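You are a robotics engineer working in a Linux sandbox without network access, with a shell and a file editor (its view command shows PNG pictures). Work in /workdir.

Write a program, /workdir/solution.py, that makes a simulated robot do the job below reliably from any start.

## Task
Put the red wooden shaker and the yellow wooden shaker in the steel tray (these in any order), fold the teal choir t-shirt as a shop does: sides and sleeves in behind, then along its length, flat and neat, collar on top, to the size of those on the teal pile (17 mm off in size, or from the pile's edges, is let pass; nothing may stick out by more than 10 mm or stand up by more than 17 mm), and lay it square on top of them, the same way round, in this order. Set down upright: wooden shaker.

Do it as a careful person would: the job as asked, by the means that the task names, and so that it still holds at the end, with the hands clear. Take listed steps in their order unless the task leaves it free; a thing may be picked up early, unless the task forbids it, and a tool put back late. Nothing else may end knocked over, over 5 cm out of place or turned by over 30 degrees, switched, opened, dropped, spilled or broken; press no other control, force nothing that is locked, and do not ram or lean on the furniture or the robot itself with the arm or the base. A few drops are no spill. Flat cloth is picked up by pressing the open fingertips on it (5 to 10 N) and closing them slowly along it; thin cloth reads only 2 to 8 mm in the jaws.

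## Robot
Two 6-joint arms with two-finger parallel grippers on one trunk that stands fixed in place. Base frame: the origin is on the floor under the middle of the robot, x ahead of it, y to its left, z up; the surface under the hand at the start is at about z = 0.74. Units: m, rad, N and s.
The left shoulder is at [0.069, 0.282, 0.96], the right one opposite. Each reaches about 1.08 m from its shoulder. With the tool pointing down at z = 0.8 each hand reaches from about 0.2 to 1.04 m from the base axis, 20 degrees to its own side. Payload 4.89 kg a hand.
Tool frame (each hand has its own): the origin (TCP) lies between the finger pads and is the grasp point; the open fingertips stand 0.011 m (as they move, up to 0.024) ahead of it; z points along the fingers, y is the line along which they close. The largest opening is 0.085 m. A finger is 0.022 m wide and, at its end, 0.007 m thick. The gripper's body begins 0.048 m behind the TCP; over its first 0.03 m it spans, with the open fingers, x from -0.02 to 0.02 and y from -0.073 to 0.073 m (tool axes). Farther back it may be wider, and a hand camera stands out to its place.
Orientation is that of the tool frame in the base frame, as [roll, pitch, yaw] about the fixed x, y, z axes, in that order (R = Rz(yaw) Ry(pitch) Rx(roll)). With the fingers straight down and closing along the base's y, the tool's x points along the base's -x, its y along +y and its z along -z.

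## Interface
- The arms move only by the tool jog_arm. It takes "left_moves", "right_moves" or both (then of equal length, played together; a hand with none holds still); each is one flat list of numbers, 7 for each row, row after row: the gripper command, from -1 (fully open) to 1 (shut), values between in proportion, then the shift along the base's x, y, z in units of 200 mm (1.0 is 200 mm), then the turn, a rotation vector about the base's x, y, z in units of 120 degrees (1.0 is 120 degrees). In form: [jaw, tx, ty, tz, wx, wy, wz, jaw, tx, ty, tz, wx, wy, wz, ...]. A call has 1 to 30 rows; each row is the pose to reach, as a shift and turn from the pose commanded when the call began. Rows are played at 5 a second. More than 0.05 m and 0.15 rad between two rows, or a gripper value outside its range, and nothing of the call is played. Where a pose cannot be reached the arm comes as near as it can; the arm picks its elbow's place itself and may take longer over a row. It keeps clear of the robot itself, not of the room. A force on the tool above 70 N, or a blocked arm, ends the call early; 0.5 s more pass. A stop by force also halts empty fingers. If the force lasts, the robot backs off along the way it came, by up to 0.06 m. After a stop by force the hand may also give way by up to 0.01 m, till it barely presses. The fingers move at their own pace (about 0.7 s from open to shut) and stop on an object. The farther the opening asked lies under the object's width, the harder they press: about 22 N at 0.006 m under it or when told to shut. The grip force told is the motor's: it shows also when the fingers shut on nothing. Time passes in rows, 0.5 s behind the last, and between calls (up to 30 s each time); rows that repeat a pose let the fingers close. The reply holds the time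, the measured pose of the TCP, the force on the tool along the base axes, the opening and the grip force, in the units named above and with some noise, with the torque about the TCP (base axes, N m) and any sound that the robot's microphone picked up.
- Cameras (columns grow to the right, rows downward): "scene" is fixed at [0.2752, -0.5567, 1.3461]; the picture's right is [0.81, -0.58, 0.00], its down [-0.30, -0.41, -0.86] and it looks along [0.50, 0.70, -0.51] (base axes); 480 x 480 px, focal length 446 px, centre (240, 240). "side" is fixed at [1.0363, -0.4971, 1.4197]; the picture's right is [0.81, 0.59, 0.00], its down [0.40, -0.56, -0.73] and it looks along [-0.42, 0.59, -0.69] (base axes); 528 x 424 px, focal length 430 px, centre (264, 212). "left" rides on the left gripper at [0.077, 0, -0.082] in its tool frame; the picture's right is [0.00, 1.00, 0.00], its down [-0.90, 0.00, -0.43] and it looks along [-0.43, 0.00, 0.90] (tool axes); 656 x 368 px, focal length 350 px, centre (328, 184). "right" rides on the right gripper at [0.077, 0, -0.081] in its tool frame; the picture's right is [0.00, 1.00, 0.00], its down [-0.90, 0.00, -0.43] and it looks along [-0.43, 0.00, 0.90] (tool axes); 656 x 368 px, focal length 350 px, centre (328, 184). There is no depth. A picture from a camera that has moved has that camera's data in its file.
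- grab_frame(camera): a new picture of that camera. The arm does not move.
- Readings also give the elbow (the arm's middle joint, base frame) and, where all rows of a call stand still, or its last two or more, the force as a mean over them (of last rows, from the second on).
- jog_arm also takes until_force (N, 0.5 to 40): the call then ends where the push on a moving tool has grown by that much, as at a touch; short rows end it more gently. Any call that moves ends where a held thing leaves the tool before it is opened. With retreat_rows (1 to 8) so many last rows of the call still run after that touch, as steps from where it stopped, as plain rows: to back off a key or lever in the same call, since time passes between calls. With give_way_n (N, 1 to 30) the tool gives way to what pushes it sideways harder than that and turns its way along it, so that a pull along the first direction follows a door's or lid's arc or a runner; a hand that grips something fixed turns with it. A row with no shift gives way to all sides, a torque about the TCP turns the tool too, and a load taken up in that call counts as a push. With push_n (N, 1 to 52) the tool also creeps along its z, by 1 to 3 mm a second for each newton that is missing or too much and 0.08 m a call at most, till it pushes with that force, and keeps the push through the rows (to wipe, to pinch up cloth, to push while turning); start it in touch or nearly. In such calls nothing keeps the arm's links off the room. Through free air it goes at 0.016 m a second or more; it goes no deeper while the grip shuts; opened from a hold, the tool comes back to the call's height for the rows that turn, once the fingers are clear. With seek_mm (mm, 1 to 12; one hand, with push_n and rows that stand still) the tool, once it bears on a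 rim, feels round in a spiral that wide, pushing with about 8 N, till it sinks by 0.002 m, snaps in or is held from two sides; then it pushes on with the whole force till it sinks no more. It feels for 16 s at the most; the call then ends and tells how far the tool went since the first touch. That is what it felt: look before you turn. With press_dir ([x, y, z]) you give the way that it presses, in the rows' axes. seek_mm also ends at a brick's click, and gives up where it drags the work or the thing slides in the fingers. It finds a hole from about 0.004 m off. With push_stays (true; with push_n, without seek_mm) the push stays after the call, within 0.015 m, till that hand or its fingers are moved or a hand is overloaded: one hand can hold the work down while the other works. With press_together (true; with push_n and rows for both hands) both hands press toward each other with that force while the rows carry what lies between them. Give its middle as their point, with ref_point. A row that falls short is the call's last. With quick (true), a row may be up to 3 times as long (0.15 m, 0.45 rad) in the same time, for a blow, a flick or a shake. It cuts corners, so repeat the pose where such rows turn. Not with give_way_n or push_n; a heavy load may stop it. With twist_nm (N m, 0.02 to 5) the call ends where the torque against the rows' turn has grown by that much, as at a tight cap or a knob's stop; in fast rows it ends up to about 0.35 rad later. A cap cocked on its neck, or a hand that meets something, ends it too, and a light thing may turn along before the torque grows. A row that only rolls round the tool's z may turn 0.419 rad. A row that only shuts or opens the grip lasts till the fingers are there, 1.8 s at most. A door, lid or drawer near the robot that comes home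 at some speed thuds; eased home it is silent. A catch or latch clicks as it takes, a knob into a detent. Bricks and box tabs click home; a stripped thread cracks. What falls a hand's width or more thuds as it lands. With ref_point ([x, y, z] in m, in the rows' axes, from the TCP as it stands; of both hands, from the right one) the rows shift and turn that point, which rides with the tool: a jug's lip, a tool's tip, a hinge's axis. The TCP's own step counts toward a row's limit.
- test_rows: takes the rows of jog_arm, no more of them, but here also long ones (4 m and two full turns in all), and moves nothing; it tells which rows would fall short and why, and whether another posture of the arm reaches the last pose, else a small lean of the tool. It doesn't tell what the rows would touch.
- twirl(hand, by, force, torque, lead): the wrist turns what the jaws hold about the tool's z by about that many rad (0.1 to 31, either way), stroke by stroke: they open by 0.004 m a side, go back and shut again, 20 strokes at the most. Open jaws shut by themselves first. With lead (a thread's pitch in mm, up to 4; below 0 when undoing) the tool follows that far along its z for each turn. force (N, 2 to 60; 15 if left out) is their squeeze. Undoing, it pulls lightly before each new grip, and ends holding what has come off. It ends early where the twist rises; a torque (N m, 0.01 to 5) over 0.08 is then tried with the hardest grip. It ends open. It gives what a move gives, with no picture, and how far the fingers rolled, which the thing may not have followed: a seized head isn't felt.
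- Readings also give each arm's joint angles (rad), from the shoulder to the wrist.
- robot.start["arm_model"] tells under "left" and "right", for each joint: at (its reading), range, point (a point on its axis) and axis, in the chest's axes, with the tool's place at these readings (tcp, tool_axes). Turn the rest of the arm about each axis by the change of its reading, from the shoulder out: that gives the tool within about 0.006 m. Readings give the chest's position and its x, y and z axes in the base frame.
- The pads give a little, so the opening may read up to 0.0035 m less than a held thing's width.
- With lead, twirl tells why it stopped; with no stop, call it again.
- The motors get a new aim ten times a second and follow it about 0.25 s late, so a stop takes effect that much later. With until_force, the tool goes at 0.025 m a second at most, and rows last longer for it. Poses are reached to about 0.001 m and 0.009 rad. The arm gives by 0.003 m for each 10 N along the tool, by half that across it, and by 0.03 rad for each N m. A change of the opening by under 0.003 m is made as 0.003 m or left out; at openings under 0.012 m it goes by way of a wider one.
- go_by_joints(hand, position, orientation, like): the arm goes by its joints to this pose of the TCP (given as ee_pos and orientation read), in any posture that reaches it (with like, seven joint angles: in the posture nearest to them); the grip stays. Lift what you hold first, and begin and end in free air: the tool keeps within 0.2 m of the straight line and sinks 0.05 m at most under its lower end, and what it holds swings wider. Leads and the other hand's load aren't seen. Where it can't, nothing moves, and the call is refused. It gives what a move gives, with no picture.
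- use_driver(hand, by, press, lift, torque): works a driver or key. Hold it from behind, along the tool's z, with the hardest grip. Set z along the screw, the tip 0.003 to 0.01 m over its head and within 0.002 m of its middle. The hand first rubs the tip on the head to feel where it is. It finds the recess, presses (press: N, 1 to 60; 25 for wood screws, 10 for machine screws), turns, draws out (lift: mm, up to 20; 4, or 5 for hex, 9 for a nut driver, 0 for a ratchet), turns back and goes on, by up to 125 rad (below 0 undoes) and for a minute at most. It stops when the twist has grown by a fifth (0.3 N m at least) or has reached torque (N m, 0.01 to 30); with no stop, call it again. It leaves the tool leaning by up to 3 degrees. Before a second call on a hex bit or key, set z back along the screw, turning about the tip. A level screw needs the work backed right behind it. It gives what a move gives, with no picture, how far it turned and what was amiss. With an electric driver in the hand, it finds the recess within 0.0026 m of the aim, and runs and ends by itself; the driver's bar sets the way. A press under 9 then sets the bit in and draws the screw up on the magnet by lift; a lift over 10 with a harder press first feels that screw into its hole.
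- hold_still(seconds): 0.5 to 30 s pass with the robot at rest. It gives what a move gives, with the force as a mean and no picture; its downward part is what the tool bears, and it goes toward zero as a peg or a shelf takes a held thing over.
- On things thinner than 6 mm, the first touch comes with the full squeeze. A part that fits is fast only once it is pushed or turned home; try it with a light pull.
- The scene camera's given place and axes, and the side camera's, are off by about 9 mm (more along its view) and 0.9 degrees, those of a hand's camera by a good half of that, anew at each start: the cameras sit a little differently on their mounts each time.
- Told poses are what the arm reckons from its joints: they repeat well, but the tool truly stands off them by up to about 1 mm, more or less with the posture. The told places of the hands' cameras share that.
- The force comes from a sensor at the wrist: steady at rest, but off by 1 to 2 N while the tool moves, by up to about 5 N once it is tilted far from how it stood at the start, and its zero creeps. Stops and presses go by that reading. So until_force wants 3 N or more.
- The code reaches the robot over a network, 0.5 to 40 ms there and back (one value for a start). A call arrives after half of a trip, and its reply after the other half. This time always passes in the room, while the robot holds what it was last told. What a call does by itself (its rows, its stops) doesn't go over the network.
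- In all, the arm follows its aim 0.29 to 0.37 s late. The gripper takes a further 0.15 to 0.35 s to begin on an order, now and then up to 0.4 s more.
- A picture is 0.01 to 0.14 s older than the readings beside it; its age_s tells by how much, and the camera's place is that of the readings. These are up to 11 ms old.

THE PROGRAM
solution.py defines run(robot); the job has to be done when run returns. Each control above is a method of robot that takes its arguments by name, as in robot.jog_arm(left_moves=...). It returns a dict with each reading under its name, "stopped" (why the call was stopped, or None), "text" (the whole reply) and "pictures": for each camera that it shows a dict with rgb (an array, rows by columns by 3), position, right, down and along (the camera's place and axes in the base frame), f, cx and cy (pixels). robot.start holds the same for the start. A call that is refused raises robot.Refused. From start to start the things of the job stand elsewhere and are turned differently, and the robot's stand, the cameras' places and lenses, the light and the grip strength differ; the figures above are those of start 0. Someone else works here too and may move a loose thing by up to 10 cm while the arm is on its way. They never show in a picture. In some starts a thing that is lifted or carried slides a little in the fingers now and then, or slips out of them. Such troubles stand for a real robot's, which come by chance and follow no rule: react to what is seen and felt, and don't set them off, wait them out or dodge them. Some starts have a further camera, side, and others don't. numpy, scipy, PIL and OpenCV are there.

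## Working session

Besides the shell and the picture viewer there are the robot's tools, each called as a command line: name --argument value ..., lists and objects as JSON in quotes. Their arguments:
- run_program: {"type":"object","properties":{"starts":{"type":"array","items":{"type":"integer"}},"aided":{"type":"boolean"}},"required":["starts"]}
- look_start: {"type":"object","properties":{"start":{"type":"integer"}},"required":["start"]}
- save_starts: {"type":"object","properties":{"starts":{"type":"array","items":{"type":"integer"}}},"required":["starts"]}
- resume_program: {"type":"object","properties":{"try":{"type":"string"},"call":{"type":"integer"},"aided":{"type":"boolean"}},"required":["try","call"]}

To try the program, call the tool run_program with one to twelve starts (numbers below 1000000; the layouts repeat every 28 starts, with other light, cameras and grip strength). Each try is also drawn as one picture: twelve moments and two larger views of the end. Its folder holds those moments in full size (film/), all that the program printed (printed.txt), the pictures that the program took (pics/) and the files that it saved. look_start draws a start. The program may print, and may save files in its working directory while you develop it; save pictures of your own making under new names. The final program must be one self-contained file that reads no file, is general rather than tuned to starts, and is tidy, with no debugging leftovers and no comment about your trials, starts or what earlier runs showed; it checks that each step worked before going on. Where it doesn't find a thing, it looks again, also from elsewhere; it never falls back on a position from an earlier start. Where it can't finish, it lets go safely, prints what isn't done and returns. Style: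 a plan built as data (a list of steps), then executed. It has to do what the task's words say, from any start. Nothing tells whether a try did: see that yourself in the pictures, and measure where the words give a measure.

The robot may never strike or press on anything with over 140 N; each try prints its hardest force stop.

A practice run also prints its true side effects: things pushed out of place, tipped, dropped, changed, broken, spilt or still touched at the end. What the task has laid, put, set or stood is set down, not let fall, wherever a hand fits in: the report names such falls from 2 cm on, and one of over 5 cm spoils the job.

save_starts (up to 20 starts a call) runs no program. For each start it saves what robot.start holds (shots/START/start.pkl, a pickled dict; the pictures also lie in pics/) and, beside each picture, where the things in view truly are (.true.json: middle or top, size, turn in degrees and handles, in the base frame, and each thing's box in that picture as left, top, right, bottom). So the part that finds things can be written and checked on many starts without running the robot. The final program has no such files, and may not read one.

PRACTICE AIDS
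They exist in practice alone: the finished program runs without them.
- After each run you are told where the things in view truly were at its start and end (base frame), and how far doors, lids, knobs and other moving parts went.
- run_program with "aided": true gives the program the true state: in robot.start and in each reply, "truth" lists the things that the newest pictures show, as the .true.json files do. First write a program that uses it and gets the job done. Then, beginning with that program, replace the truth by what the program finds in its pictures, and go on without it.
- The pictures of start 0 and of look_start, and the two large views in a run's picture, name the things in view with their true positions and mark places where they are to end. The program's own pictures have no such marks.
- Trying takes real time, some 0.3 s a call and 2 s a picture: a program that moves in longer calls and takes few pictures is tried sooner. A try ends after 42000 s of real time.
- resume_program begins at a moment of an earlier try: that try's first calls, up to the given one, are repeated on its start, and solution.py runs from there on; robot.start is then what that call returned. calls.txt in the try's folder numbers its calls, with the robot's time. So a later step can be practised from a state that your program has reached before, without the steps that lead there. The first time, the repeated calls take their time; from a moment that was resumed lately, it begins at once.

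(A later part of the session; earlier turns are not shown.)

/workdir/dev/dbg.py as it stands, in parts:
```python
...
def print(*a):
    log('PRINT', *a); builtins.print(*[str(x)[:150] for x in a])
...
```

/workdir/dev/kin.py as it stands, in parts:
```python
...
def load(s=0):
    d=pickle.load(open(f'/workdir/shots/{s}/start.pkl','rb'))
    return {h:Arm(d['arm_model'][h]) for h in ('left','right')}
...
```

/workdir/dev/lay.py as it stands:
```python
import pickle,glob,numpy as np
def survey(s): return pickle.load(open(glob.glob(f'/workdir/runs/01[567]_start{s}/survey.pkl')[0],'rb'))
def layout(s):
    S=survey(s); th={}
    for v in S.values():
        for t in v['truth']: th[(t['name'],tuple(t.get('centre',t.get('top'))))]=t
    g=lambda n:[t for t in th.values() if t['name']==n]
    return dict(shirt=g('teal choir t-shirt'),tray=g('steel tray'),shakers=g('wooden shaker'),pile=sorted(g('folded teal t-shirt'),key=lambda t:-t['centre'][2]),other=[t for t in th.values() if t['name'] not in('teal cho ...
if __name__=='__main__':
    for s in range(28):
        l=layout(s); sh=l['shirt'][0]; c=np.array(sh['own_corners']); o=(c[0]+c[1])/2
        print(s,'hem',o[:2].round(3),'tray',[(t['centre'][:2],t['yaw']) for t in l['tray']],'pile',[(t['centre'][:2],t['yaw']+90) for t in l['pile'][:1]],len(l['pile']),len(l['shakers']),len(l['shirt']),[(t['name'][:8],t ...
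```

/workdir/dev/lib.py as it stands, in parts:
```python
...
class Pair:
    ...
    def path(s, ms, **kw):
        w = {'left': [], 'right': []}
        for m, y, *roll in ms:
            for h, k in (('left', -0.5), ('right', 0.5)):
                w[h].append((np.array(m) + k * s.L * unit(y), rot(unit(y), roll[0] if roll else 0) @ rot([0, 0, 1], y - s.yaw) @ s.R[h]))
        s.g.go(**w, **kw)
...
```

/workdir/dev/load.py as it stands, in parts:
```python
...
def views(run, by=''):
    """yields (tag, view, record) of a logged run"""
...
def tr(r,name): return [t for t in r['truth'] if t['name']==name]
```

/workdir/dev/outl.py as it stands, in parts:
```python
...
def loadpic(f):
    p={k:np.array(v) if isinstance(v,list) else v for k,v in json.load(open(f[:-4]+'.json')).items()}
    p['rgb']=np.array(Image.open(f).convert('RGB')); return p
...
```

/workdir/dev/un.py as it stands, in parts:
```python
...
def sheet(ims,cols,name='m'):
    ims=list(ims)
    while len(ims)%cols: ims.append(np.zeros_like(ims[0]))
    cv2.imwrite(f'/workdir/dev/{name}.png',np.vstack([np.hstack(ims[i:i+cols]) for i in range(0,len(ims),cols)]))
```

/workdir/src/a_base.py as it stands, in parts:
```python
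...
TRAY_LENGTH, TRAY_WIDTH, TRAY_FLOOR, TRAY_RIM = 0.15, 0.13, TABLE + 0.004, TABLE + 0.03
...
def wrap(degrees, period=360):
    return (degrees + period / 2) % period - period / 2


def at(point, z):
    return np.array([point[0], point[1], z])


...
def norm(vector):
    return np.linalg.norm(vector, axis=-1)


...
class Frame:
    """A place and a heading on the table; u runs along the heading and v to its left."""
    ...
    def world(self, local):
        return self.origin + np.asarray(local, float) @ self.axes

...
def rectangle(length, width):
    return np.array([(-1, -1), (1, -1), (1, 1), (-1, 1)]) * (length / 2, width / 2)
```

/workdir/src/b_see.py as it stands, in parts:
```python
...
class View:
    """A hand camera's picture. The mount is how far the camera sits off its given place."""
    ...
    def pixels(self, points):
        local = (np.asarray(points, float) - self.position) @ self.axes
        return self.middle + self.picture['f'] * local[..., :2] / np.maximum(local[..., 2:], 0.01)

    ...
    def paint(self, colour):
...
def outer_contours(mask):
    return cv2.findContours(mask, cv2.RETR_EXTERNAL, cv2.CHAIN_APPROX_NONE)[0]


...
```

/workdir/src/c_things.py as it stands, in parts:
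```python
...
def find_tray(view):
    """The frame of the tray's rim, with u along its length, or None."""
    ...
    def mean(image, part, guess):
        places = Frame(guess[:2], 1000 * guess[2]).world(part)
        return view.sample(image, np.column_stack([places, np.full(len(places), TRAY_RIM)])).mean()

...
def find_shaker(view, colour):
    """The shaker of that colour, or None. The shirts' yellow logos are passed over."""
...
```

```bash
cd /workdir && cat src/b_see.py src/c_wear.py
```

```text
# ---------------------------------------------------------------- pictures

class View:
    """A hand camera's picture. The mount is how far the camera sits off its given place."""

    def __init__(self, picture, pose, opening, mount):
        self.picture = picture
        self.rgb = cv2.GaussianBlur(picture['rgb'].astype(np.float32), (0, 0), 0.8)
        self.middle = np.array([picture['cx'], picture['cy']]) - 0.5
        self.remount(mount)
        self.clear = self._clear_of_fingers(pose, opening)
        red, green, blue = cv2.split(self.rgb)
        teal = ((green - red) / (green + red + 20) > 0.07).astype(np.uint8)
        self.teal = cv2.morphologyEx(teal, cv2.MORPH_OPEN, disc(3))
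        among_teal = cv2.morphologyEx(self.teal, cv2.MORPH_CLOSE, disc(25)) > 0
        pale = (blue > 0.66 * red) & (red > 1.5 * np.median(red[self.teal > 0]) if self.teal.any() else False)
        self.lettering = among_teal & pale & (red > 0.8 * green)

    def remount(self, mount):
        given = np.array([self.picture[key] for key in ('right', 'down', 'along')], float).T
        self.position = np.array(self.picture['position'], float) + given @ mount[:3]
        self.axes = given @ Rotation.from_rotvec(mount[3:]).as_matrix()

    def pixels(self, points):
        local = (np.asarray(points, float) - self.position) @ self.axes
        return self.middle + self.picture['f'] * local[..., :2] / np.maximum(local[..., 2:], 0.01)

    def ground(self, pixels, z):
        """Where the rays through these pixels meet the level z."""
        flat = (np.asarray(pixels, float) - self.middle) / self.picture['f']
        rays = flat @ self.axes[:, :2].T + self.axes[:, 2]
        reach = (z - self.position[2]) / np.minimum(rays[..., 2], -0.01)
        return self.position[:2] + reach[..., None] * rays[..., :2]

    def sample(self, image, points):
        """The image's values at points in the room; zero outside of the picture."""
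        pixels = self.pixels(points).astype(np.float32)
        rows = pixels.reshape(-1, pixels.shape[-2], 2)
        return cv2.remap(image, rows, None, cv2.INTER_LINEAR).reshape(pixels.shape[:-1] + image.shape[2:])

    def _clear_of_fingers(self, pose, opening):
        position, orientation = pose
        clear = np.zeros(self.rgb.shape[:2], np.uint8)
        clear[3:-3, 3:-3] = 1
        inner, tip = opening / 2 - 0.004, 0.026 - 0.013 * (opening / 0.085) ** 2
        finger = [(x, y, z) for x in (-0.014, 0.014) for y, z in
                  ((inner, tip), (inner + 0.014, tip), (inner, -0.04), (inner + 0.034, -0.04))]
        for side in (-1, 1):
            corners = self.pixels(position + (np.array(finger) * (1, side, 1)) @ orientation.T)
            cv2.fillConvexPoly(clear, cv2.convexHull(corners.astype(np.int32)), 0)
        return clear

    def tints(self):
        """How much redder and how much bluer than the table top each pixel is."""
        red, green, blue = cv2.split(np.log(cv2.GaussianBlur(self.rgb, (0, 0), 1.0) + 4))
        redness, blueness = red - green, blue - green
        wood = (self.clear > 0) & (abs(redness - 0.32) < 0.14) & (abs(blueness + 0.6) < 0.25)
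        if wood.sum() < 500:
            raise Trouble('the table is not in view')
        return redness - np.median(redness[wood]), blueness - np.median(blueness[wood])

    def paint(self, colour):
        redness, blueness = self.tints()
        if colour == 'red':
            pale_with_glare = (redness > 0.05) & (blueness > 0.42)
            painted = (redness > 0.22) | pale_with_glare
        else:
            painted = (3 * redness + blueness < -0.5) & (blueness < 0.05) & (abs(redness + 0.1) < 0.25)
        painted = cv2.morphologyEx(painted.astype(np.uint8) & self.clear, cv2.MORPH_OPEN, disc(5))
        return cv2.morphologyEx(painted, cv2.MORPH_CLOSE, disc(13))

    def cloth(self):
        """The teal patches, with their prints filled in, as contours."""
        closed = cv2.morphologyEx(self.teal | self.lettering, cv2.MORPH_CLOSE, disc(5))
        return [contour[:, 0] for contour in outer_contours(closed) if cv2.contourArea(contour) > 1500]

    def cloth_edge(self):
        """Pixels on the cloth's visible outline, and for each a pixel just outside of it."""
        edge, outside = [np.zeros((0, 2))], [np.zeros((0, 2))]
        for contour in self.cloth():
            along = (np.roll(contour, -4, 0) - np.roll(contour, 4, 0)).astype(float)
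            normal = along[:, ::-1] * (-1, 1) / np.maximum(norm(along), 1e-6)[:, None]
            seen = self.clear[contour[:, 1], contour[:, 0]] > 0
            edge.append((contour + 0.5 * normal)[seen][::2])
            outside.append((contour + 1.5 * normal)[seen][::2])
        return np.vstack(edge), np.vstack(outside)

    def outline(self, near_z, far_z=None):
        """The cloth's outline on the table. Edges that face the camera lie at near_z, others at far_z."""
        edge, outside = self.cloth_edge()
        points = self.ground(edge, near_z)
        along = self.ground(edge + (outside - edge)[:, ::-1] * (1, -1), near_z) - points
        normals = along[:, ::-1] * (1, -1) / np.maximum(norm(along), 1e-9)[:, None]
        normals *= np.sign(np.sum(normals * (self.ground(outside, near_z) - points), axis=1))[:, None]
        if far_z is not None:
            away = np.sum(normals * (points - self.position[:2]), axis=1) > 0
            points[away] = self.ground(edge[away], far_z)
        return Outline(points, normals)

    def logos(self):
        """The rims, in pixels, of the whole yellow discs that lie on teal cloth."""
        red, green, blue = cv2.split(self.rgb)
        on_cloth = np.zeros_like(self.teal)
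        cv2.drawContours(on_cloth, self.cloth(), -1, 1, cv2.FILLED)
        yellow = (on_cloth > 0) & (red > green) & (red - blue > 0.3 * red + 10)
        rims = []
        for contour in outer_contours(yellow.astype(np.uint8)):
            rim = cv2.convexHull(contour)[:, 0].astype(float)
            area = cv2.contourArea(self.ground(rim, TABLE + 0.02).astype(np.float32))
            if 0.55 < area / (np.pi * LOGO_RADIUS ** 2) < 1.4:
                rims.append(rim)
        return rims

    def logo_places(self, z):
        return [centroid(self.ground(rim, z)) for rim in self.logos()]


def disc(size):
    return cv2.getStructuringElement(cv2.MORPH_ELLIPSE, (size, size))


def outer_contours(mask):
    return cv2.findContours(mask, cv2.RETR_EXTERNAL, cv2.CHAIN_APPROX_NONE)[0]


def centroid(polygon):
    moments = cv2.moments((polygon * 1000).astype(np.float32))
    return np.array([moments['m10'], moments['m01']]) / moments['m00'] / 1000


def edge_gaps(polygon, points, normals):
    """For each point: how far it lies outside of, and how far from, the nearest edge that faces its way."""
    along = np.roll(polygon, -1, 0) - polygon
    outward = along[:, ::-1] * (1, -1) / norm(along)[:, None]
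    offsets = points[:, None] - polygon
    share = np.clip(np.sum(offsets * along, axis=2) / norm(along) ** 2, 0, 1)
    distance = norm(offsets - share[..., None] * along) + (normals @ outward.T < 0.6)
    nearest, rows = distance.argmin(axis=1), np.arange(len(points))
    return np.sum(offsets[rows, nearest] * outward[nearest], axis=1), distance[rows, nearest], outward[nearest]


@dataclass
class Outline:
    """Points along the edge of cloth, each with its outward direction."""
    points: np.ndarray
    normals: np.ndarray

    def __add__(self, other):
        return Outline(np.vstack([self.points, other.points]), np.vstack([self.normals, other.normals]))

    def local(self, frame):
        return frame.local(self.points), self.normals @ frame.axes.T

    def around(self, point, radius):
        near = norm(self.points - point) < radius
        return Outline(self.points[near], self.normals[near])

    def fit(self, polygon, frame, gates=(0.08, 0.05, 0.03, 0.02, 0.012, 0.008, 0.008)):
        """Moves the frame till the polygon in it lies on the outline."""
        for gate in np.repeat(gates, 2):
            points, normals = self.local(frame)
            gap, distance, outward = edge_gaps(polygon, points, normals)
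            weight = np.clip(1 - (distance / gate) ** 2, 0, 1)[:, None]
            lever = points[:, 0] * outward[:, 1] - points[:, 1] * outward[:, 0]
            system = np.column_stack([outward, lever]) * weight
            u, v, turn = np.linalg.solve(system.T @ system + np.diag([1, 1, 0.02]), system.T @ (gap * weight[:, 0]))
            frame = frame.moved(u, v, np.degrees(turn))
        return frame

    def cover(self, polygon, frame, within=0.008):
        """The share of the polygon's edge that the outline runs along."""
        ends = np.roll(polygon, -1, 0)
        marks = np.vstack([np.linspace(a, b, int(norm(b - a) / 0.01) + 1, endpoint=False)
                           for a, b in zip(polygon, ends)])
        if not len(self.points):
            return 0.0
        return float(np.mean(norm(marks[:, None] - frame.local(self.points)).min(axis=1) < within))

    def side(self, frame, start, end, gate=0.03):
        """The straight edge near the one from start to end (cloth on its left), as its two ends."""
        start, end = np.array(start, float), np.array(end, float)
        length = norm(end - start)
        edge = Frame(frame.world(start), frame.heading + azimuth(end - start))
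        points, normals = self.local(edge)
        along, across = points[(points[:, 0] > 0) & (points[:, 0] < length)
                               & (abs(points[:, 1]) < gate) & (normals[:, 1] < -0.8)].T
        if len(along) < 8 or np.ptp(along) < 0.3 * length:
            raise Trouble('an edge of the cloth is not where it should be')
        line = np.array([0.0, np.median(across)])
        for scale in (0.01, 0.006, 0.004, 0.003):
            line = np.polyfit(along, across, 1, w=1 / (1 + ((across - np.polyval(line, along)) / scale) ** 2))
        return frame.local(edge.world([(s, np.polyval(line, s)) for s in (0, length)]))

    def farthest(self, frame, v, half_width, u_range):
        """How far along u the cloth reaches in the lane about v."""
        u, across = frame.local(self.points).T
        lane = u[(abs(across - v) < half_width) & (u > u_range[0]) & (u < u_range[1])]
        if len(lane) < 2:
            raise Trouble('an end of the cloth is not where it should be')
        return float(np.sort(lane)[-2])

    def reach(self, frame, v, usual):
        """Where the end of the cloth crosses the lane about v; as usual, if it is not seen there."""
        u, across = frame.local(self.points).T
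        lane = u[(abs(across - v) < 0.006) & (abs(u - usual) < 0.025) & (self.normals @ unit(frame.heading) > 0.5)]
        return float(np.median(lane)) if len(lane) else usual


# ---------------------------------------------------------------- the shirt and its pile

OPEN, HALF_FOLDED, STRIP, PACKET = range(4)
HALF_WIDTH = FOLDED_WIDTH / 2
FOLDED_HALF = [(0.0, HALF_WIDTH), (0.425, HALF_WIDTH)] + COLLAR
PACKET_HALF = [(0.0, HALF_WIDTH), (0.205, HALF_WIDTH), (0.217, 0.06)]
SHAPES = [np.array([(u, -v) for u, v in right] + left[::-1]) for right, left in
          ((OPEN_HALF, OPEN_HALF), (OPEN_HALF, FOLDED_HALF), (FOLDED_HALF, FOLDED_HALF), (PACKET_HALF, PACKET_HALF))]
EDGE_HEIGHTS = [(0.003, 0.003), (0.003, 0.004), (0.004, 0.006), (0.005, 0.012)]
PACKET_LOGO_U = 0.081


@dataclass
class Shirt:
    """A shirt at a stage of its folding. Its frame heads for the collar from the middle of the opposite edge."""
    stage: int
    frame: Frame
    outline: Outline = None

    @property
    def middle(self):
        return self.frame.world(SHAPES[self.stage].min(axis=0) / 2 + SHAPES[self.stage].max(axis=0) / 2)

    @property
    def cover(self):
        return self.outline.cover(SHAPES[self.stage], self.frame, 0.012 if self.stage == PACKET else 0.008)

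    def spot(self, u, v):
        """Where a point of the shirt lies, going by the edges next to it."""
        nearby = self.outline.around(self.frame.world([u, v]), 0.07)
        return nearby.fit(SHAPES[self.stage], self.frame, gates=(0.02, 0.012, 0.008)).world([u, v])

    def sides(self):
        """The v of its right and its left fold, each at both ends."""
        end = SHAPES[self.stage][1, 0] - 0.03
        right = self.outline.side(self.frame, (0.02, -HALF_WIDTH), (end, -HALF_WIDTH))
        left = self.outline.side(self.frame, (end, HALF_WIDTH), (0.02, HALF_WIDTH))
        return right, left[::-1]

    def size(self):
        right, left = self.sides()
        usual = SHAPES[self.stage][:, 0].max()
        length = self.outline.farthest(self.frame, 0, HALF_WIDTH, (usual - 0.05, usual + 0.04))
        return length, float(np.mean(left[:, 1] - right[:, 1]))

    def squared(self):
        """The same shirt, with its frame set midway between its sides and on its back edge."""
        start, end = sum(self.sides()) / 2
        frame = self.frame.moved(*start, azimuth(end - start))
        back = self.outline.side(frame, (-0.02, 0.08), (-0.02, -0.08), gate=0.04)
        return Shirt(self.stage, frame.moved(back[:, 0].mean()), self.outline)


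def printed_frames(view, z):
    """For each logo with lettering next to it, a frame on the logo that heads for the collar."""
    letters = view.ground(np.argwhere(view.lettering)[:, ::-1], z)
    for logo in view.logo_places(z):
        near = letters[abs(norm(letters - logo) - 0.066) < 0.024]
        if len(near) > 30:
            yield Frame(logo, azimuth(logo - near.mean(axis=0)))


def find_shirt(view, stages, near, within=0.2):
    """The shirt that lies about there on the table, at the stage that fits best, or None."""
    fits = []
    for stage in stages:
        outline, shape = view.outline(*(TABLE + np.array(EDGE_HEIGHTS[stage]))), SHAPES[stage]
        if stage in (OPEN, PACKET):
            guesses = [frame.moved(-PACKET_LOGO_U if stage == PACKET else -LOGO_U)
                       for frame in printed_frames(view, TABLE + (0.024 if stage == PACKET else 0.004))]
        else:
            to_hem = -Shirt(stage, Frame(np.zeros(2), 0)).middle
            guesses = [Frame(near, heading).moved(*to_hem) for heading in range(-180, 0, 30)]
        fits += [Shirt(stage, outline.fit(shape, guess), outline) for guess in guesses]
    best = max((fit for fit in fits if norm(fit.middle - near) < within), key=lambda fit: fit.cover, default=None)
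    if best is None or best.cover < 0.45:
        return None
    return best.squared() if best.stage >= STRIP else best


def find_pile(view, near):
    """The top shirt of the pile that stands about there, or None."""
    outline = view.outline(TABLE + 0.011, TABLE + 0.026)
    for logo in printed_frames(view, PILE_TOP):
        pile = Shirt(PACKET, outline.fit(SHAPES[PACKET], logo.moved(-PACKET_LOGO_U)), outline)
        if norm(logo.origin - near) < 0.2 and pile.cover > 0.7:
            frame = Frame(logo.origin, pile.squared().frame.heading)
            return Shirt(PACKET, frame.moved(-PACKET_LOGO_U, -0.003), outline)
    return None


def find_stack(view, near):
    """The pile that stands about there with the shirt on top, or None."""
    outline = view.outline(TABLE + 0.011, PILE_TOP + 0.003)
    for logo in printed_frames(view, PILE_TOP + FOLDED_THICKNESS):
        stack = Shirt(PACKET, outline.fit(SHAPES[PACKET], logo.moved(-PACKET_LOGO_U)), outline)
        if norm(logo.origin - near) < 0.2 and stack.cover > 0.55:
            return stack.squared()
    return None


def calibrate(views, shirt):
    """The camera's mount error and the shirt's frame that make all views of the open shirt agree."""
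    edges = [view.cloth_edge()[0] for view in views]
    normals = np.vstack([view.outline(TABLE + 0.003).normals for view in views]) @ shirt.axes.T
    spread = np.array([0.005] * 3 + [0.01] * 3 + [0.05, 0.05, 10])

    def seen(guess):
        for view in views:
            view.remount(guess[:6])
        points = np.vstack([view.ground(edge, TABLE + 0.003) for view, edge in zip(views, edges)])
        return shirt.moved(*guess[6:]).local(points)

    guess = np.zeros(9)
    for gate in (0.03, 0.03, 0.02, 0.012, 0.008, 0.006, 0.006):
        points = seen(guess)
        gap, distance, outward = edge_gaps(SHAPES[OPEN], points, normals)
        weight = np.clip(1 - (distance / gate) ** 2, 0, 1) / 0.004
        slopes = np.column_stack([np.sum((seen(guess + 0.01 * step) - points) * outward, axis=1) / 0.01
                                  for step in np.diag(spread)]) * weight[:, None]
        guess -= spread * np.linalg.solve(slopes.T @ slopes + np.eye(9), slopes.T @ (gap * weight) + guess / spread)
    seen(guess)
    return guess[:6], shirt.moved(*guess[6:])
```

```bash
cd /workdir && cat src/*.py dev/dbg.py > solution.py && echo "
PLAN = PLAN[:2]" >> solution.py
```

```text
(no output)
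```

resume_program --try "031_start108" --call 102 --aided true

```text
start 108: the program ran to its end; ended at 452 s after 238 calls; force stops 0; side effects: none; picture: runs/032_start108/film.png
truly, at the start (base frame, m): wooden shaker middle [0.708, 0.084, 0.77], turned -61.0 degrees; choir tray top [0.861, 0.19, 0.744], turned -90.0 degrees; wooden shaker middle [0.699, 0.211, 0.77], turned 176.0 degrees; teal choir t-shirt middle [0.891, -0.183, 0.742], its own corners (two of the hem, then the upper outer ends) [[0.658, -0.018, 0.742], [0.661, -0.351, 0.742], [1.007, -0.435, 0.743], [1.004, 0.07, 0.743]], the middle of its top edge [1.094, -0.182, 0.742], 100% lying open; steel tray middle [0.861, 0.19, 0.755], turned -90.0 degrees
truly, at the end (base frame, m): wooden shaker middle [0.834, 0.146, 0.774], turned -38.0 degrees; choir tray top [0.859, 0.182, 0.744], turned -89.0 degrees; wooden shaker middle [0.742, 0.325, 0.76], turned 135.0 degrees; teal choir t-shirt middle [0.891, -0.183, 0.742], its own corners (two of the hem, then the upper outer ends) [[0.658, -0.018, 0.742], [0.661, -0.351, 0.742], [1.007, -0.435, 0.743], [1.004, 0.07, 0.743]], the middle of its top edge [1.094, -0.182, 0.742], 100% lying open; steel tray middle [0.859, 0.182, 0.755], turned -89.0 degrees; folded teal t-shirt middle [0.849, -0.59, 0.771], turned -119.0 degrees; folded teal t-shirt middle [0.847, -0.582, 0.75], turned -122.0 degrees
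put the shakers in the tray: the yellow shaker is not where it was
put the shakers in the tray: the yellow shaker is not where it was
put the shakers in the tray: the yellow shaker is not where it was
put the shakers in the tray: the yellow shaker is not where it was
put the shakers in the tray: the yellow shaker is not where it was
put the shakers in the tray: the yellow shaker is not where it was
put the shakers in the tray: the yellow shaker is not where it was
put the shakers in the tray: the yellow shaker is not where it was
put the shakers in the tray: the yellow shaker is not where it was
put the shakers in the tray: the yellow shaker is not where it was
Not done: put the shakers in the tray
```

```bash
cd /workdir; cut -c1-230 runs/032_start108/log.txt | sed -n 1,110p
```

```text
[1] survey/park t=127.6 real=253 l: [0.55  0.361 0.98 ] y=0 l=0 w=0.0853 F=[0.5, -0.7, -0.3] 
[2] tune_camera/search t=130.2 real=259 r: [ 0.625 -0.229  1.104] y=-0 l=0 w=0.0853 F=[0.0, -0.4, 0.3] 
[3] LOOK right tune_camera/search
     T wooden shake [0.834, 0.146, 0.774] -38.0 0
     T wooden shake [0.87, 0.225, 0.765] 94.0 90
     T teal choir t [[0.658, -0.018, 0.742], [0.661, -0.351, 0.742], [1.007, -0.435, 0.743], [1.004, 0.07, 0.743]] [1.094, -0.182, 0.742] 0.748
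     T steel tray [0.859, 0.182, 0.755] -89.0 0
      find_shirt (0, array([ 0.6597, -0.1843]), np.float64(0.1), 'cover', 0.79, '')
[4] survey/tune_camera t=133.1 real=265 r: [ 0.849 -0.143  0.944] y=-80 l=1 w=0.0853 F=[-0.4, -0.4, 0.5] 
[5] LOOK right survey/tune_camera
      find_table_edge [] -> 0.6301441876875727
[6] sight_pile/search t=136.1 real=271 r: [ 0.749 -0.611  1.015] y=-0 l=0 w=0.0853 F=[-0.2, 0.1, -0.5] 
[7] LOOK right sight_pile/search
     T folded teal  [0.849, -0.59, 0.771] -119.0 0
     T folded teal  [0.847, -0.582, 0.75] -122.0 0
      find_pile (3, array([ 0.7477, -0.5363]), np.float64(-28.5), 'cover', 0.91, array([0.225, 0.18 ]))
[8] survey/park t=137.9 real=275 r: [ 0.58  -0.64   0.979] y=0 l=0 w=0.0853 F=[-0.1, -0.2, 0.1] 
[9] tune_camera/search t=141.4 real=282 l: [ 0.706 -0.182  1.034] y=0 l=8 w=0.0853 F=[0.5, -1.7, 0.6] 
[10] LOOK left tune_camera/search
      find_shirt (0, array([ 0.6595, -0.1767]), np.float64(0.8), 'cover', 0.84, '')
[11] survey/tune_camera t=144.4 real=288 l: [ 0.849 -0.131  0.945] y=-80 l=18 w=0.0853 F=[-0.6, -2.5, -0.5] 
[12] LOOK left survey/tune_camera
[13] look_at_shakers/search t=147.3 real=293 l: [0.688 0.15  1.054] y=0 l=0 w=0.0853 F=[1.0, -0.9, -0.3] 
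[14] LOOK left look_at_shakers/search
      find_tray [] -> Frame(origin=array([0.8611, 0.1665]), heading=np.float64(-1.821254615181033))
[15] look_closely/search t=149.5 real=299 l: [0.804 0.146 0.874] y=-0 l=0 w=0.0853 F=[1.4, -1.3, 0.6] 
[16] LOOK left look_closely/search
[17] look_closely/search t=150.7 real=302 l: [0.844 0.227 0.875] y=-0 l=0 w=0.0853 F=[0.6, -1.2, 0.1] 
[18] LOOK left look_closely/search
[19] move_shaker/take_shaker t=153.9 real=308 l: [0.871 0.226 0.854] y=-86 l=0 w=0.0853 F=[1.1, -1.3, 0.4] 
[20] LOOK left move_shaker/take_shaker
[21] move_shaker/take_shaker t=155.6 real=312 l: [0.87  0.223 0.836] y=-86 l=0 w=0.0764 F=[1.1, -0.7, 0.0] 
[22] move_shaker/take_shaker t=159.1 real=318 l: [0.871 0.223 0.765] y=-86 l=0 w=0.0764 F=[0.9, -0.8, 0.3] 
[23] move_shaker/take_shaker t=161.2 real=322 l: [0.871 0.223 0.765] y=-86 l=0 w=0.0601 F=[0.8, -1.0, 0.2] 
[24] LOOK left stand_up/move_shaker
     T wooden shake [0.871, 0.225, 0.765] 95.0 90
[25] stand_up/move_shaker t=163.4 real=328 l: [0.87  0.223 0.81 ] y=-45 l=0 w=0.0601 F=[1.0, -1.2, -0.7] 
[26] stand_up/move_shaker t=165.5 real=334 l: [0.741 0.297 0.81 ] y=-45 l=0 w=0.0601 F=[1.0, -1.0, -0.7] 
[27] move_shaker/set_down t=168.3 real=341 l: [0.74  0.296 0.766] y=-45 l=0 w=0.0601 F=[0.9, -0.9, 0.1] stopped in row 2 (left hand): the force on the tool changed by as much as was asked; the c
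[28] move_shaker/release_shaker t=169.5 real=344 l: [0.74  0.296 0.766] y=-45 l=0 w=0.0749 F=[0.7, -0.8, 0.3] 
[29] move_shaker/release_shaker t=170.8 real=346 l: [0.74  0.296 0.845] y=-45 l=0 w=0.0749 F=[0.9, -1.1, 0.1] 
[30] look_closely/search t=172.7 real=350 l: [0.709 0.297 0.874] y=-0 l=0 w=0.084 F=[0.8, -1.1, -0.4] 
[31] LOOK left look_closely/search
     T wooden shake [0.739, 0.298, 0.761] 135.0 90
[32] stand_up/take_shaker t=175.5 real=356 l: [0.776 0.336 0.803] y=46 l=55 w=0.084 F=[0.9, 0.2, 2.8] 
[33] LOOK left stand_up/take_shaker
PRINT put the shakers in the tray: the yellow shaker is not where it was
[34] _run_code/let_go t=177.1 real=359 l: [0.776 0.337 0.9  ] y=46 l=53 w=0.084 F=[0.3, 0.4, 2.3] 
[35] look_at_shakers/search t=179.8 real=364 l: [0.688 0.15  1.054] y=-0 l=0 w=0.084 F=[0.9, -0.9, -0.3] 
[36] LOOK left look_at_shakers/search
      find_tray [] -> Frame(origin=array([0.8603, 0.1932]), heading=np.float64(-6.110004944095067))
[37] look_closely/search t=181.9 real=369 l: [0.804 0.147 0.874] y=-0 l=0 w=0.084 F=[1.1, -1.2, 0.8] 
[38] LOOK left look_closely/search
[39] look_closely/search t=184.4 real=374 l: [0.706 0.297 0.874] y=-0 l=0 w=0.084 F=[0.9, -0.9, 0.3] 
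[40] LOOK left look_closely/search
[41] move_shaker/take_shaker t=187.3 real=380 l: [0.738 0.298 0.831] y=46 l=0 w=0.084 F=[1.2, -1.8, -0.3] 
[42] LOOK left move_shaker/take_shaker
[43] move_shaker/take_shaker t=188.9 real=384 l: [0.738 0.297 0.811] y=46 l=0 w=0.0759 F=[0.6, -0.7, 0.1] 
[44] move_shaker/take_shaker t=192.3 real=390 l: [0.737 0.297 0.742] y=46 l=0 w=0.0759 F=[0.8, -1.3, 0.0] 
[45] move_shaker/take_shaker t=193.8 real=393 l: [0.737 0.297 0.742] y=46 l=0 w=0.0403 F=[1.0, -1.1, 0.1] 
[46] LOOK left stand_up/move_shaker
     T wooden shake [0.738, 0.299, 0.76] 136.0 90
[47] stand_up/move_shaker t=195.1 real=397 l: [0.737 0.297 0.786] y=45 l=0 w=0.0403 F=[0.4, -1.2, -1.4] 
[48] stand_up/move_shaker t=196.2 real=400 l: [0.741 0.323 0.786] y=45 l=0 w=0.0403 F=[1.5, -1.1, -0.2] 
[49] move_shaker/set_down t=198.9 real=407 l: [0.74  0.324 0.741] y=45 l=0 w=0.0403 F=[0.9, -1.5, -0.2] stopped in row 2 (left hand): the force on the tool changed by as much as was asked; the c
[50] move_shaker/release_shaker t=200.2 real=411 l: [0.74  0.324 0.741] y=45 l=0 w=0.0549 F=[0.9, -1.5, 0.0] 
[51] move_shaker/release_shaker t=201.4 real=413 l: [0.74  0.324 0.822] y=45 l=0 w=0.0549 F=[0.5, -1.8, -0.1] 
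[52] look_closely/search t=203.3 real=417 l: [0.71  0.323 0.874] y=-0 l=0 w=0.0853 F=[0.9, -1.2, -0.6] 
[53] LOOK left look_closely/search
     T wooden shake [0.741, 0.326, 0.761] 135.0 90
[54] stand_up/take_shaker t=206.1 real=422 l: [0.779 0.364 0.804] y=45 l=54 w=0.0853 F=[1.0, 0.4, 2.7] 
[55] LOOK left stand_up/take_shaker
PRINT put the shakers in the tray: the yellow shaker is not where it was
[56] _run_code/let_go t=207.7 real=425 l: [0.778 0.364 0.899] y=45 l=52 w=0.0853 F=[1.3, 0.7, 2.6] 
[57] look_at_shakers/search t=210.1 real=429 l: [0.688 0.151 1.055] y=0 l=0 w=0.0853 F=[0.8, -1.1, 0.2] 
[58] LOOK left look_at_shakers/search
      find_tray [] -> Frame(origin=array([0.8594, 0.1943]), heading=np.float64(-6.429704708931993))
[59] look_closely/search t=212.1 real=434 l: [0.805 0.145 0.873] y=0 l=0 w=0.0853 F=[1.3, -0.5, 0.5] 
[60] LOOK left look_closely/search
[61] look_closely/search t=214.0 real=437 l: [0.707 0.325 0.874] y=0 l=0 w=0.0853 F=[1.5, -1.1, 0.2] 
[62] LOOK left look_closely/search
[63] move_shaker/take_shaker t=215.9 real=440 l: [0.74  0.326 0.831] y=46 l=0 w=0.0853 F=[0.7, -0.9, 0.5] 
[64] LOOK left move_shaker/take_shaker
[65] move_shaker/take_shaker t=217.6 real=443 l: [0.739 0.325 0.811] y=46 l=0 w=0.0759 F=[1.4, -1.0, 0.6] 
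[66] move_shaker/take_shaker t=221.0 real=448 l: [0.739 0.324 0.741] y=46 l=0 w=0.0759 F=[0.9, -0.6, -0.1] 
[67] move_shaker/take_shaker t=222.7 real=451 l: [0.739 0.324 0.741] y=46 l=0 w=0.0403 F=[0.7, -0.6, -0.1] 
[68] LOOK left stand_up/move_shaker
     T wooden shake [0.74, 0.326, 0.76] 135.0 90
[69] stand_up/move_shaker t=224.0 real=454 l: [0.739 0.325 0.786] y=45 l=0 w=0.0403 F=[0.7, -1.1, -1.2] 
[70] stand_up/move_shaker t=224.8 real=455 l: [0.741 0.324 0.786] y=45 l=0 w=0.0403 F=[0.8, -1.0, -0.8] 
[71] move_shaker/set_down t=227.7 real=462 l: [0.74  0.324 0.741] y=45 l=0 w=0.0403 F=[0.8, -1.1, -0.4] stopped in row 2 (left hand): the force on the tool changed by as much as was asked; the c
[72] move_shaker/release_shaker t=228.9 real=464 l: [0.74  0.324 0.741] y=45 l=0 w=0.0549 F=[1.0, -0.8, 0.1] 
[73] move_shaker/release_shaker t=230.2 real=466 l: [0.74  0.324 0.82 ] y=45 l=0 w=0.0549 F=[1.2, -1.1, -0.3] 
[74] look_closely/search t=232.1 real=469 l: [0.709 0.325 0.874] y=-0 l=0 w=0.0853 F=[1.3, -0.2, 0.2] 
[75] LOOK left look_closely/search
     T wooden shake [0.741, 0.326, 0.76] 135.0 90
[76] stand_up/take_shaker t=235.0 real=475 l: [0.779 0.364 0.803] y=45 l=54 w=0.0853 F=[0.7, 1.0, 2.6] 
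[77] LOOK left stand_up/take_shaker
PRINT put the shakers in the tray: the yellow shaker is not where it was
[78] _run_code/let_go t=236.7 real=479 l: [0.779 0.363 0.899] y=45 l=52 w=0.0853 F=[0.9, 0.5, 2.2] 
[79] look_at_shakers/search t=239.4 real=483 l: [0.688 0.151 1.055] y=-0 l=0 w=0.0853 F=[0.7, -1.3, 0.2] 
[80] LOOK left look_at_shakers/search
      find_tray [] -> Frame(origin=array([0.86 , 0.193]), heading=np.float64(-6.6540595848264275))
[81] look_closely/search t=241.4 real=487 l: [0.804 0.147 0.874] y=-0 l=0 w=0.0853 F=[0.6, -1.1, 0.7] 
[82] LOOK left look_closely/search
[83] look_closely/search t=243.2 real=491 l: [0.708 0.325 0.874] y=-0 l=0 w=0.0853 F=[1.3, -1.6, 0.2] 
[84] LOOK left look_closely/search
[85] move_shaker/take_shaker t=245.2 real=495 l: [0.741 0.326 0.831] y=46 l=0 w=0.0853 F=[0.9, -0.9, 0.3] 
[86] LOOK left move_shaker/take_shaker
[87] move_shaker/take_shaker t=246.8 real=497 l: [0.74  0.325 0.812] y=46 l=0 w=0.0759 F=[1.3, -0.9, 0.0] 
```

View /workdir/runs/032_start108/film.png

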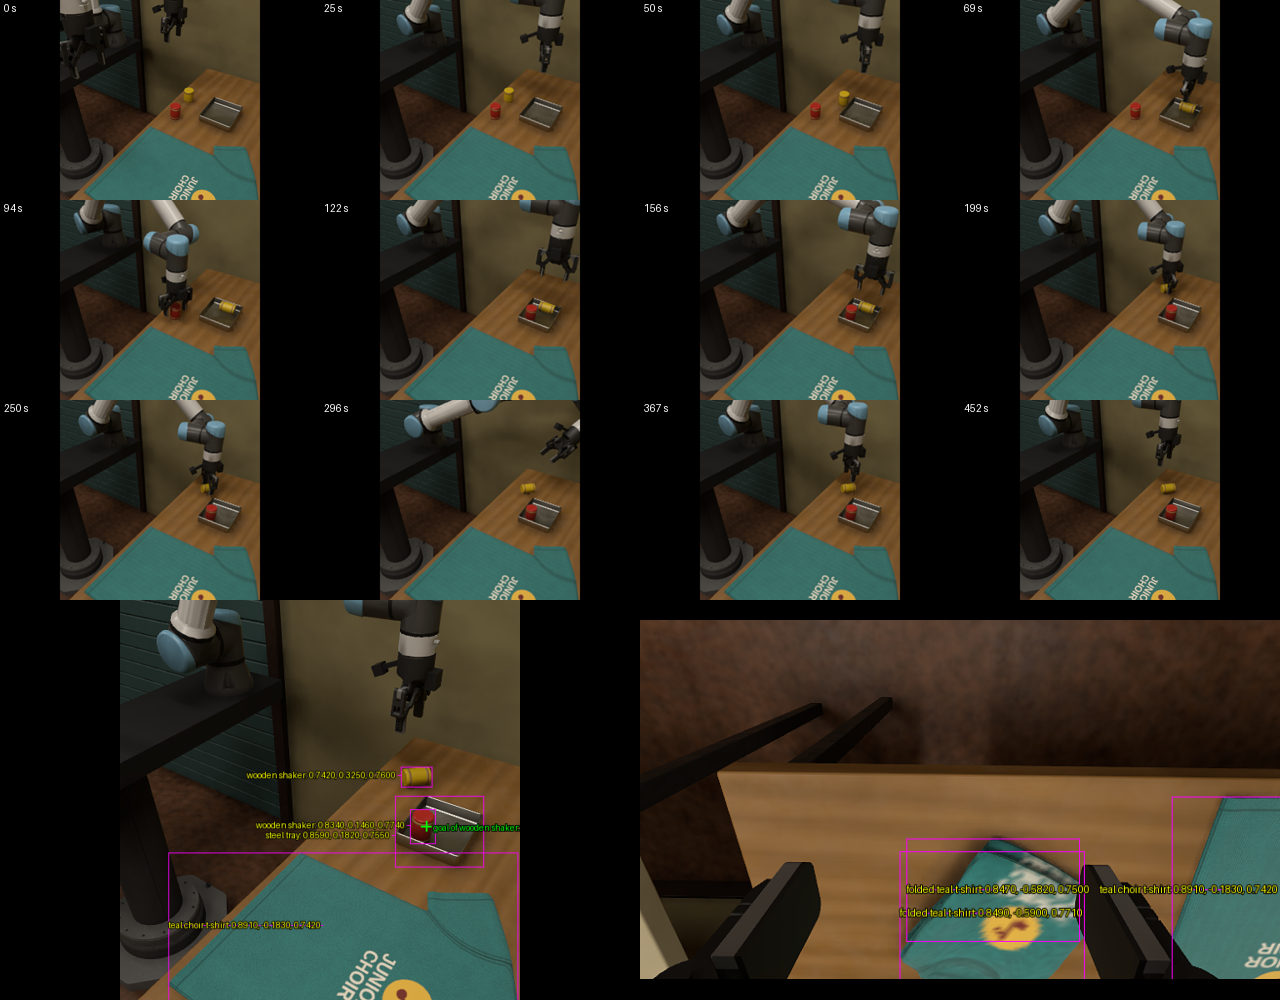

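```bash
cd /workdir && ls runs/032_start108/pics | head -30; cat dev/un.py; cat dev/t43.py; cat dev/load.py; cat dev/t45.py
```

```text
126_right.json
126_right.png
128_right.json
128_right.png
130_right.json
130_right.png
134_left.json
134_left.png
136_left.json
136_left.png
139_left.json
139_left.png
141_left.json
141_left.png
143_left.json
143_left.png
145_left.json
145_left.png
150_left.json
150_left.png
158_left.json
158_left.png
161_left.json
161_left.png
164_left.json
164_left.png
166_left.json
166_left.png
168_left.json
168_left.png
# helpers for unaided runs (pictures only)
exec(open('/workdir/dev/load.py').read())
def viewof(f,mount=np.zeros(6),opening=0.085):
    p=loadpic(f); A=np.array([p[k] for k in ('right','down','along')],float).T
    C=np.array([[0,1,0],[-0.9026,0,-0.4305],[-0.4305,0,0.9026]]).T
    R=A@C.T; u,_,vt=np.linalg.svd(R); R=u@vt
    pos=np.array(p['position'])-R@np.array([0.077,0,-0.082])
    v=View(p,(pos,R),opening,mount); v.file=f; return v
def pics(d,hand): return [f for f in sorted(glob.glob(d+f'/pics/*_{hand}.png')) if not os.path.basename(f).startswith('000')]
def mounts_of(d):
    c=d+'/../../dev/cache_'+os.path.basename(d)+'.pkl'
    if os.path.exists(c): return pickle.load(open(c,'rb'))
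    M={}
    for hand in HANDS:
        fs=pics(d,hand)
        for i in range(len(fs)-1):
            a=viewof(fs[i]); s=find_shirt(a,[OPEN],np.array([.8,-.23]),.4)
            if s: M[hand]=calibrate([a,viewof(fs[i+1])],s.frame)[0]; break
    pickle.dump(M,open(c,'wb')); return M
def dirs(run,only=None):
    return [d for d in sorted(glob.glob(f'/workdir/runs/{run}_start*'),key=lambda d:int(d.split('start')[-1])) if not only or d.split('start')[-1] in only]
def sheet(ims,cols,name='m'):
    ims=list(ims)
    while len(ims)%cols: ims.append(np.zeros_like(ims[0]))
    cv2.imwrite(f'/workdir/dev/{name}.png',np.vstack([np.hstack(ims[i:i+cols]) for i in range(0,len(ims),cols)]))
exec(open('/workdir/dev/un.py').read())
d=dirs(sys.argv[1],[sys.argv[2]])[0]; a,b=int(sys.argv[3]),int(sys.argv[4]); cols=int(sys.argv[5]); W=1600//cols; ims=[]
for f in pics(d,'left'):
    n=int(os.path.basename(f)[:3])
    if a<=n<=b:
        im=cv2.resize(loadpic(f)['rgb'][...,::-1],(W,W*368//656),interpolation=cv2.INTER_AREA); cv2.putText(im,str(n),(2,14),0,.5,(0,255,255)); ims.append(im)
sheet(ims,cols)
import glob,sys,pickle,json,os,numpy as np,cv2
sys.path.insert(0,'/workdir/dev')
src=''.join(open(f).read() for f in sorted(glob.glob('/workdir/src/*.py')))
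exec(compile(src,'src','exec'),globals())
from lay import survey as survey_data, layout
def mk(v,mount=np.zeros(6),opening=0.085): return View(v['pic'],v['pose'],opening,mount)
def tframe(t):
    c=np.array(t['own_corners'])[:,:2]; o=(c[0]+c[1])/2
    return Frame(o,azimuth(c[3]+c[2]-c[0]-c[1])*0.5+0.5*(azimuth(c[3]-c[2])-90))
def mounts():
    f='/workdir/dev/mounts.pkl'
    if not os.path.exists(f):
        M={}
        for s in range(28):
            S=survey_data(s); V=[mk(S[k]) for k in ('shirt','cal2')]; M[s]=calibrate(V,find_flat_shirt(V[0]))[0]
        pickle.dump(M,open(f,'wb'))
    return pickle.load(open(f,'rb'))
from outl import loadpic
def views(run, by=''):
    """yields (tag, view, record) of a logged run"""
    for d in sorted(glob.glob(f'/workdir/runs/{run}*')):
        if not os.path.exists(d+'/views.txt'): continue
        fs=[f for f in sorted(glob.glob(d+'/pics/*.png')) if not os.path.basename(f).startswith('000')]
        for f,l in zip(fs,open(d+'/views.txt')):
            r=json.loads(l)
            if by in r['by']:
                r['file']=f
                yield os.path.basename(d)+':'+os.path.basename(f)[:3], View(loadpic(f),[np.array(x) for x in r['pose']],r['w'],np.array(r['mount'])), r
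def tr(r,name): return [t for t in r['truth'] if t['name']==name]
# shaker finder on all logged views, current src
exec(open('/workdir/dev/un.py').read())
cv2.setNumThreads(1)
D=pickle.load(open('/workdir/dev/shk.pkl','rb'))
d='/workdir/runs/031_start108'
D+=[(glob.glob(d+f'/pics/{n:03d}_*.png')[0],None,.085,mounts_of(d)['left'],'x',[np.array([.708,.084,.77])]) for n in (17,26,28,43,52,54,75,85,87)]
new=View.paint
def old(self,colour):
    redness,_=self.tints(); p=cv2.morphologyEx((redness>.22).astype(np.uint8)&self.clear,cv2.MORPH_OPEN,disc(5)); return cv2.morphologyEx(p,cv2.MORPH_CLOSE,disc(13))
def job(i):
    f,pose,w,m,by,T=D[i]
    v=viewof(f,np.array(m)) if pose is None else View(loadpic(f),[np.array(x) for x in pose],w,np.array(m)); out=[]
    for p in (old,new):
        View.paint=p
        try: s=find_shaker(v,'red')
        except Trouble: s=None
        if s is None: out.append('none'); continue
        if T is None: out.append('ok' if s.axis is None else 'wrong'); continue
        if not T: out.append('?'); continue
        t=min(T,key=lambda t:norm(t[:2]-s.place)); e=norm(t[:2]-s.place)
        out.append('far' if e>.008 else 'ok' if (t[2]<.768)==(s.axis is not None) else 'wrong')
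    return f.split('runs/')[1],by,*out
from multiprocessing import Pool
from collections import Counter
with Pool(2) as p: R=p.map(job,range(len(D)),8)
print(Counter(r[2:] for r in R))
for r in R:
    if r[2]!=r[3] or r[3] in ('far','wrong'): print(r)
```

```bash
cd /workdir && cat > dev/t46.py <<'EOF'
exec(open('/workdir/dev/un.py').read())
V=list(views('032_start108'))
ims=[]
for tag,v,r in V:
    if r['n'] in (14,36,33,55):
        im=np.ascontiguousarray(v.picture['rgb'][...,::-1]).copy()
        try:
            m=v.paint('yellow'); cv2.drawContours(im,outer_contours(m),-1,(255,0,255),1)
            print(tag,r['n'],find_shaker(v,'yellow'))
        except Trouble as e: print(tag,e)
        cv2.drawContours(im,outer_contours(v.clear),-1,(0,255,0),1)
        if r['n'] in (14,36):
            t=find_tray(v); P=v.pixels([at(p,TRAY_RIM) for p in t.world(rectangle(TRAY_LENGTH,TRAY_WIDTH))])
            cv2.polylines(im,[P.astype(np.int32)],True,(255,255,0))
            t=Frame(np.array([.859,.182]),-89); P=v.pixels([at(p,TRAY_RIM) for p in t.world(rectangle(TRAY_LENGTH,TRAY_WIDTH))])
            cv2.polylines(im,[P.astype(np.int32)],True,(0,0,255))
        ims.append(im)
sheet(ims,2)
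EOF
python dev/t46.py
```

```text
032_start108:139 14 Shaker(place=array([0.87441885, 0.22794414]), axis=np.float64(4.858589459708551), misfit=0.0013401476524984674)
032_start108:161 33 Shaker(place=array([0.74248652, 0.30164603]), axis=None, misfit=0.001949971430811868)
032_start108:164 36 Shaker(place=array([0.73670383, 0.29785659]), axis=np.float64(44.49307592011802), misfit=0.0006158985400957317)
032_start108:185 55 Shaker(place=array([0.74424231, 0.32919311]), axis=None, misfit=0.0015764634419620461)
```

View /workdir/dev/m.png

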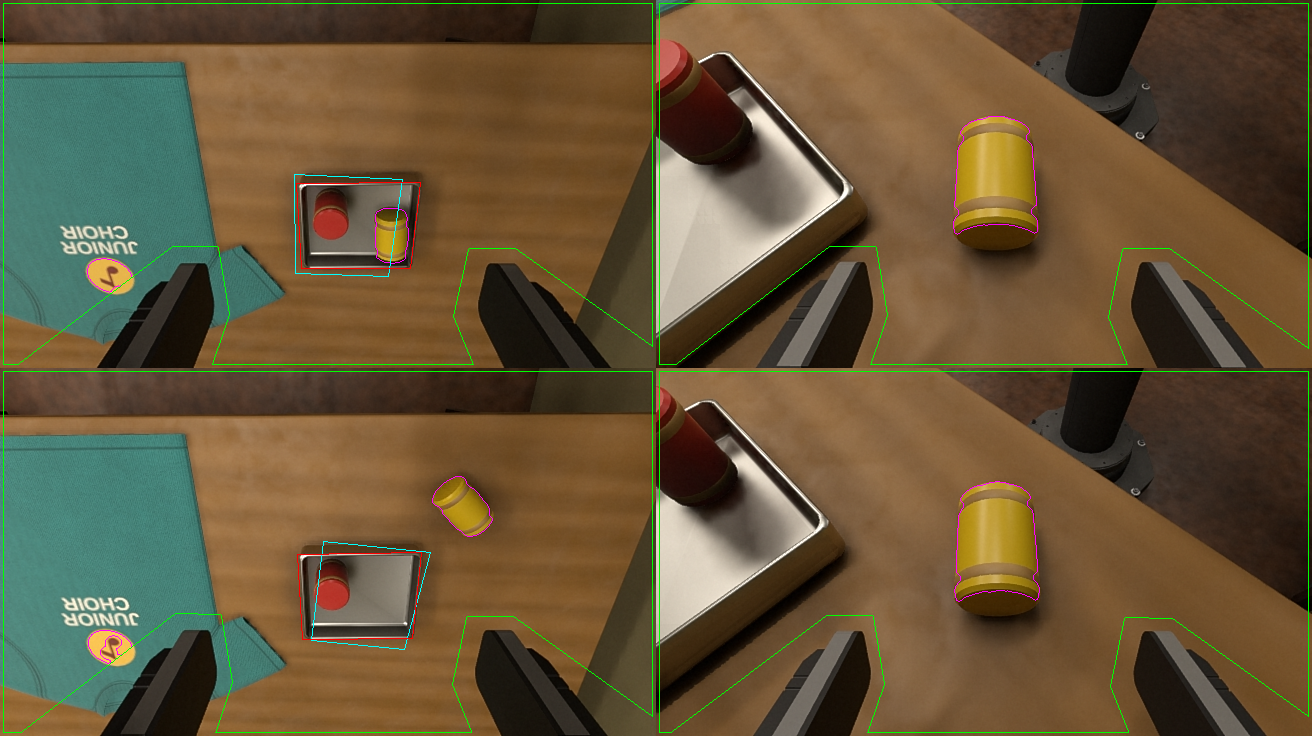

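```bash
cd /workdir && cat > dev/t47.py <<'EOF'
# tray finder on all logged views
exec(open('/workdir/dev/un.py').read())
cv2.setNumThreads(1)
import time
F='/workdir/dev/tray.pkl'
if not os.path.exists(F):
    D=[]
    for d in sorted(glob.glob('/workdir/runs/0[23]*')):
        if not os.path.exists(d+'/views.txt'): continue
        fs=[f for f in sorted(glob.glob(d+'/pics/*.png')) if not os.path.basename(f).startswith('000')]
        L=open(d+'/views.txt').readlines(); k=0
        for f,l in zip(fs,L):
            r=json.loads(l)
            if 'look_at_shakers' in r['by'] and tr(r,'steel tray') and f.endswith(r['hand']+'.png'):
                t=tr(r,'steel tray')[0]; k+=1
                if k<6: D.append((f,r['pose'],r['w'],r['mount'],t['centre'],t['yaw']))
    pickle.dump(D,open(F,'wb'))
D=pickle.load(open(F,'rb')); print(len(D))
def job(i):
    f,pose,w,m,c,yaw=D[i]
    v=View(loadpic(f),[np.array(x) for x in pose],w,np.array(m)); t0=time.process_time()
    try: t=find_tray(v)
    except Trouble: t=None
    dt=time.process_time()-t0
    if t is None: return i,np.nan,np.nan,dt
    return i,norm(t.origin-c[:2]),abs(wrap(t.heading-yaw,180)),dt
from multiprocessing import Pool
with Pool(2) as p: R=np.array(p.map(job,range(len(D)),8))
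ok=~np.isnan(R[:,1]); print('found',ok.sum(),'of',len(R),'time',R[:,3].mean())
print('pos',np.percentile(R[ok,1],[50,90,99,100]).round(4),'ang',np.percentile(R[ok,2],[50,90,99,100]).round(1))
bad=[int(r[0]) for r in R if r[1]>.007 or r[2]>8]; print(len(bad))
for i in bad[:40]: print(i,D[i][0].split('runs/')[1],R[i,1:3].round(3))
pickle.dump(R,open('/tmp/trayR.pkl','wb'))
EOF
nproc; time python dev/t47.py
```

```text
2
198
found 197 of 198 time 0.08349136556060605
pos [0.0029 0.0054 0.0113 0.0156] ang [ 0.4  1.1 82.6 87.2]
7
8 023_start24/pics/055_left.png [6.000e-03 8.119e+01]
188 029_start82/pics/017_left.png [0.008 0.938]
193 032_start108/pics/139_left.png [1.6000e-02 8.7179e+01]
194 032_start108/pics/164_left.png [1.100e-02 8.289e+01]
195 032_start108/pics/189_left.png [1.200e-02 8.257e+01]
196 032_start108/pics/213_left.png [1.1000e-02 8.2346e+01]
197 032_start108/pics/237_left.png [1.1000e-02 8.2592e+01]
real	0m11.522s
user	0m19.952s
sys	0m1.707s
```

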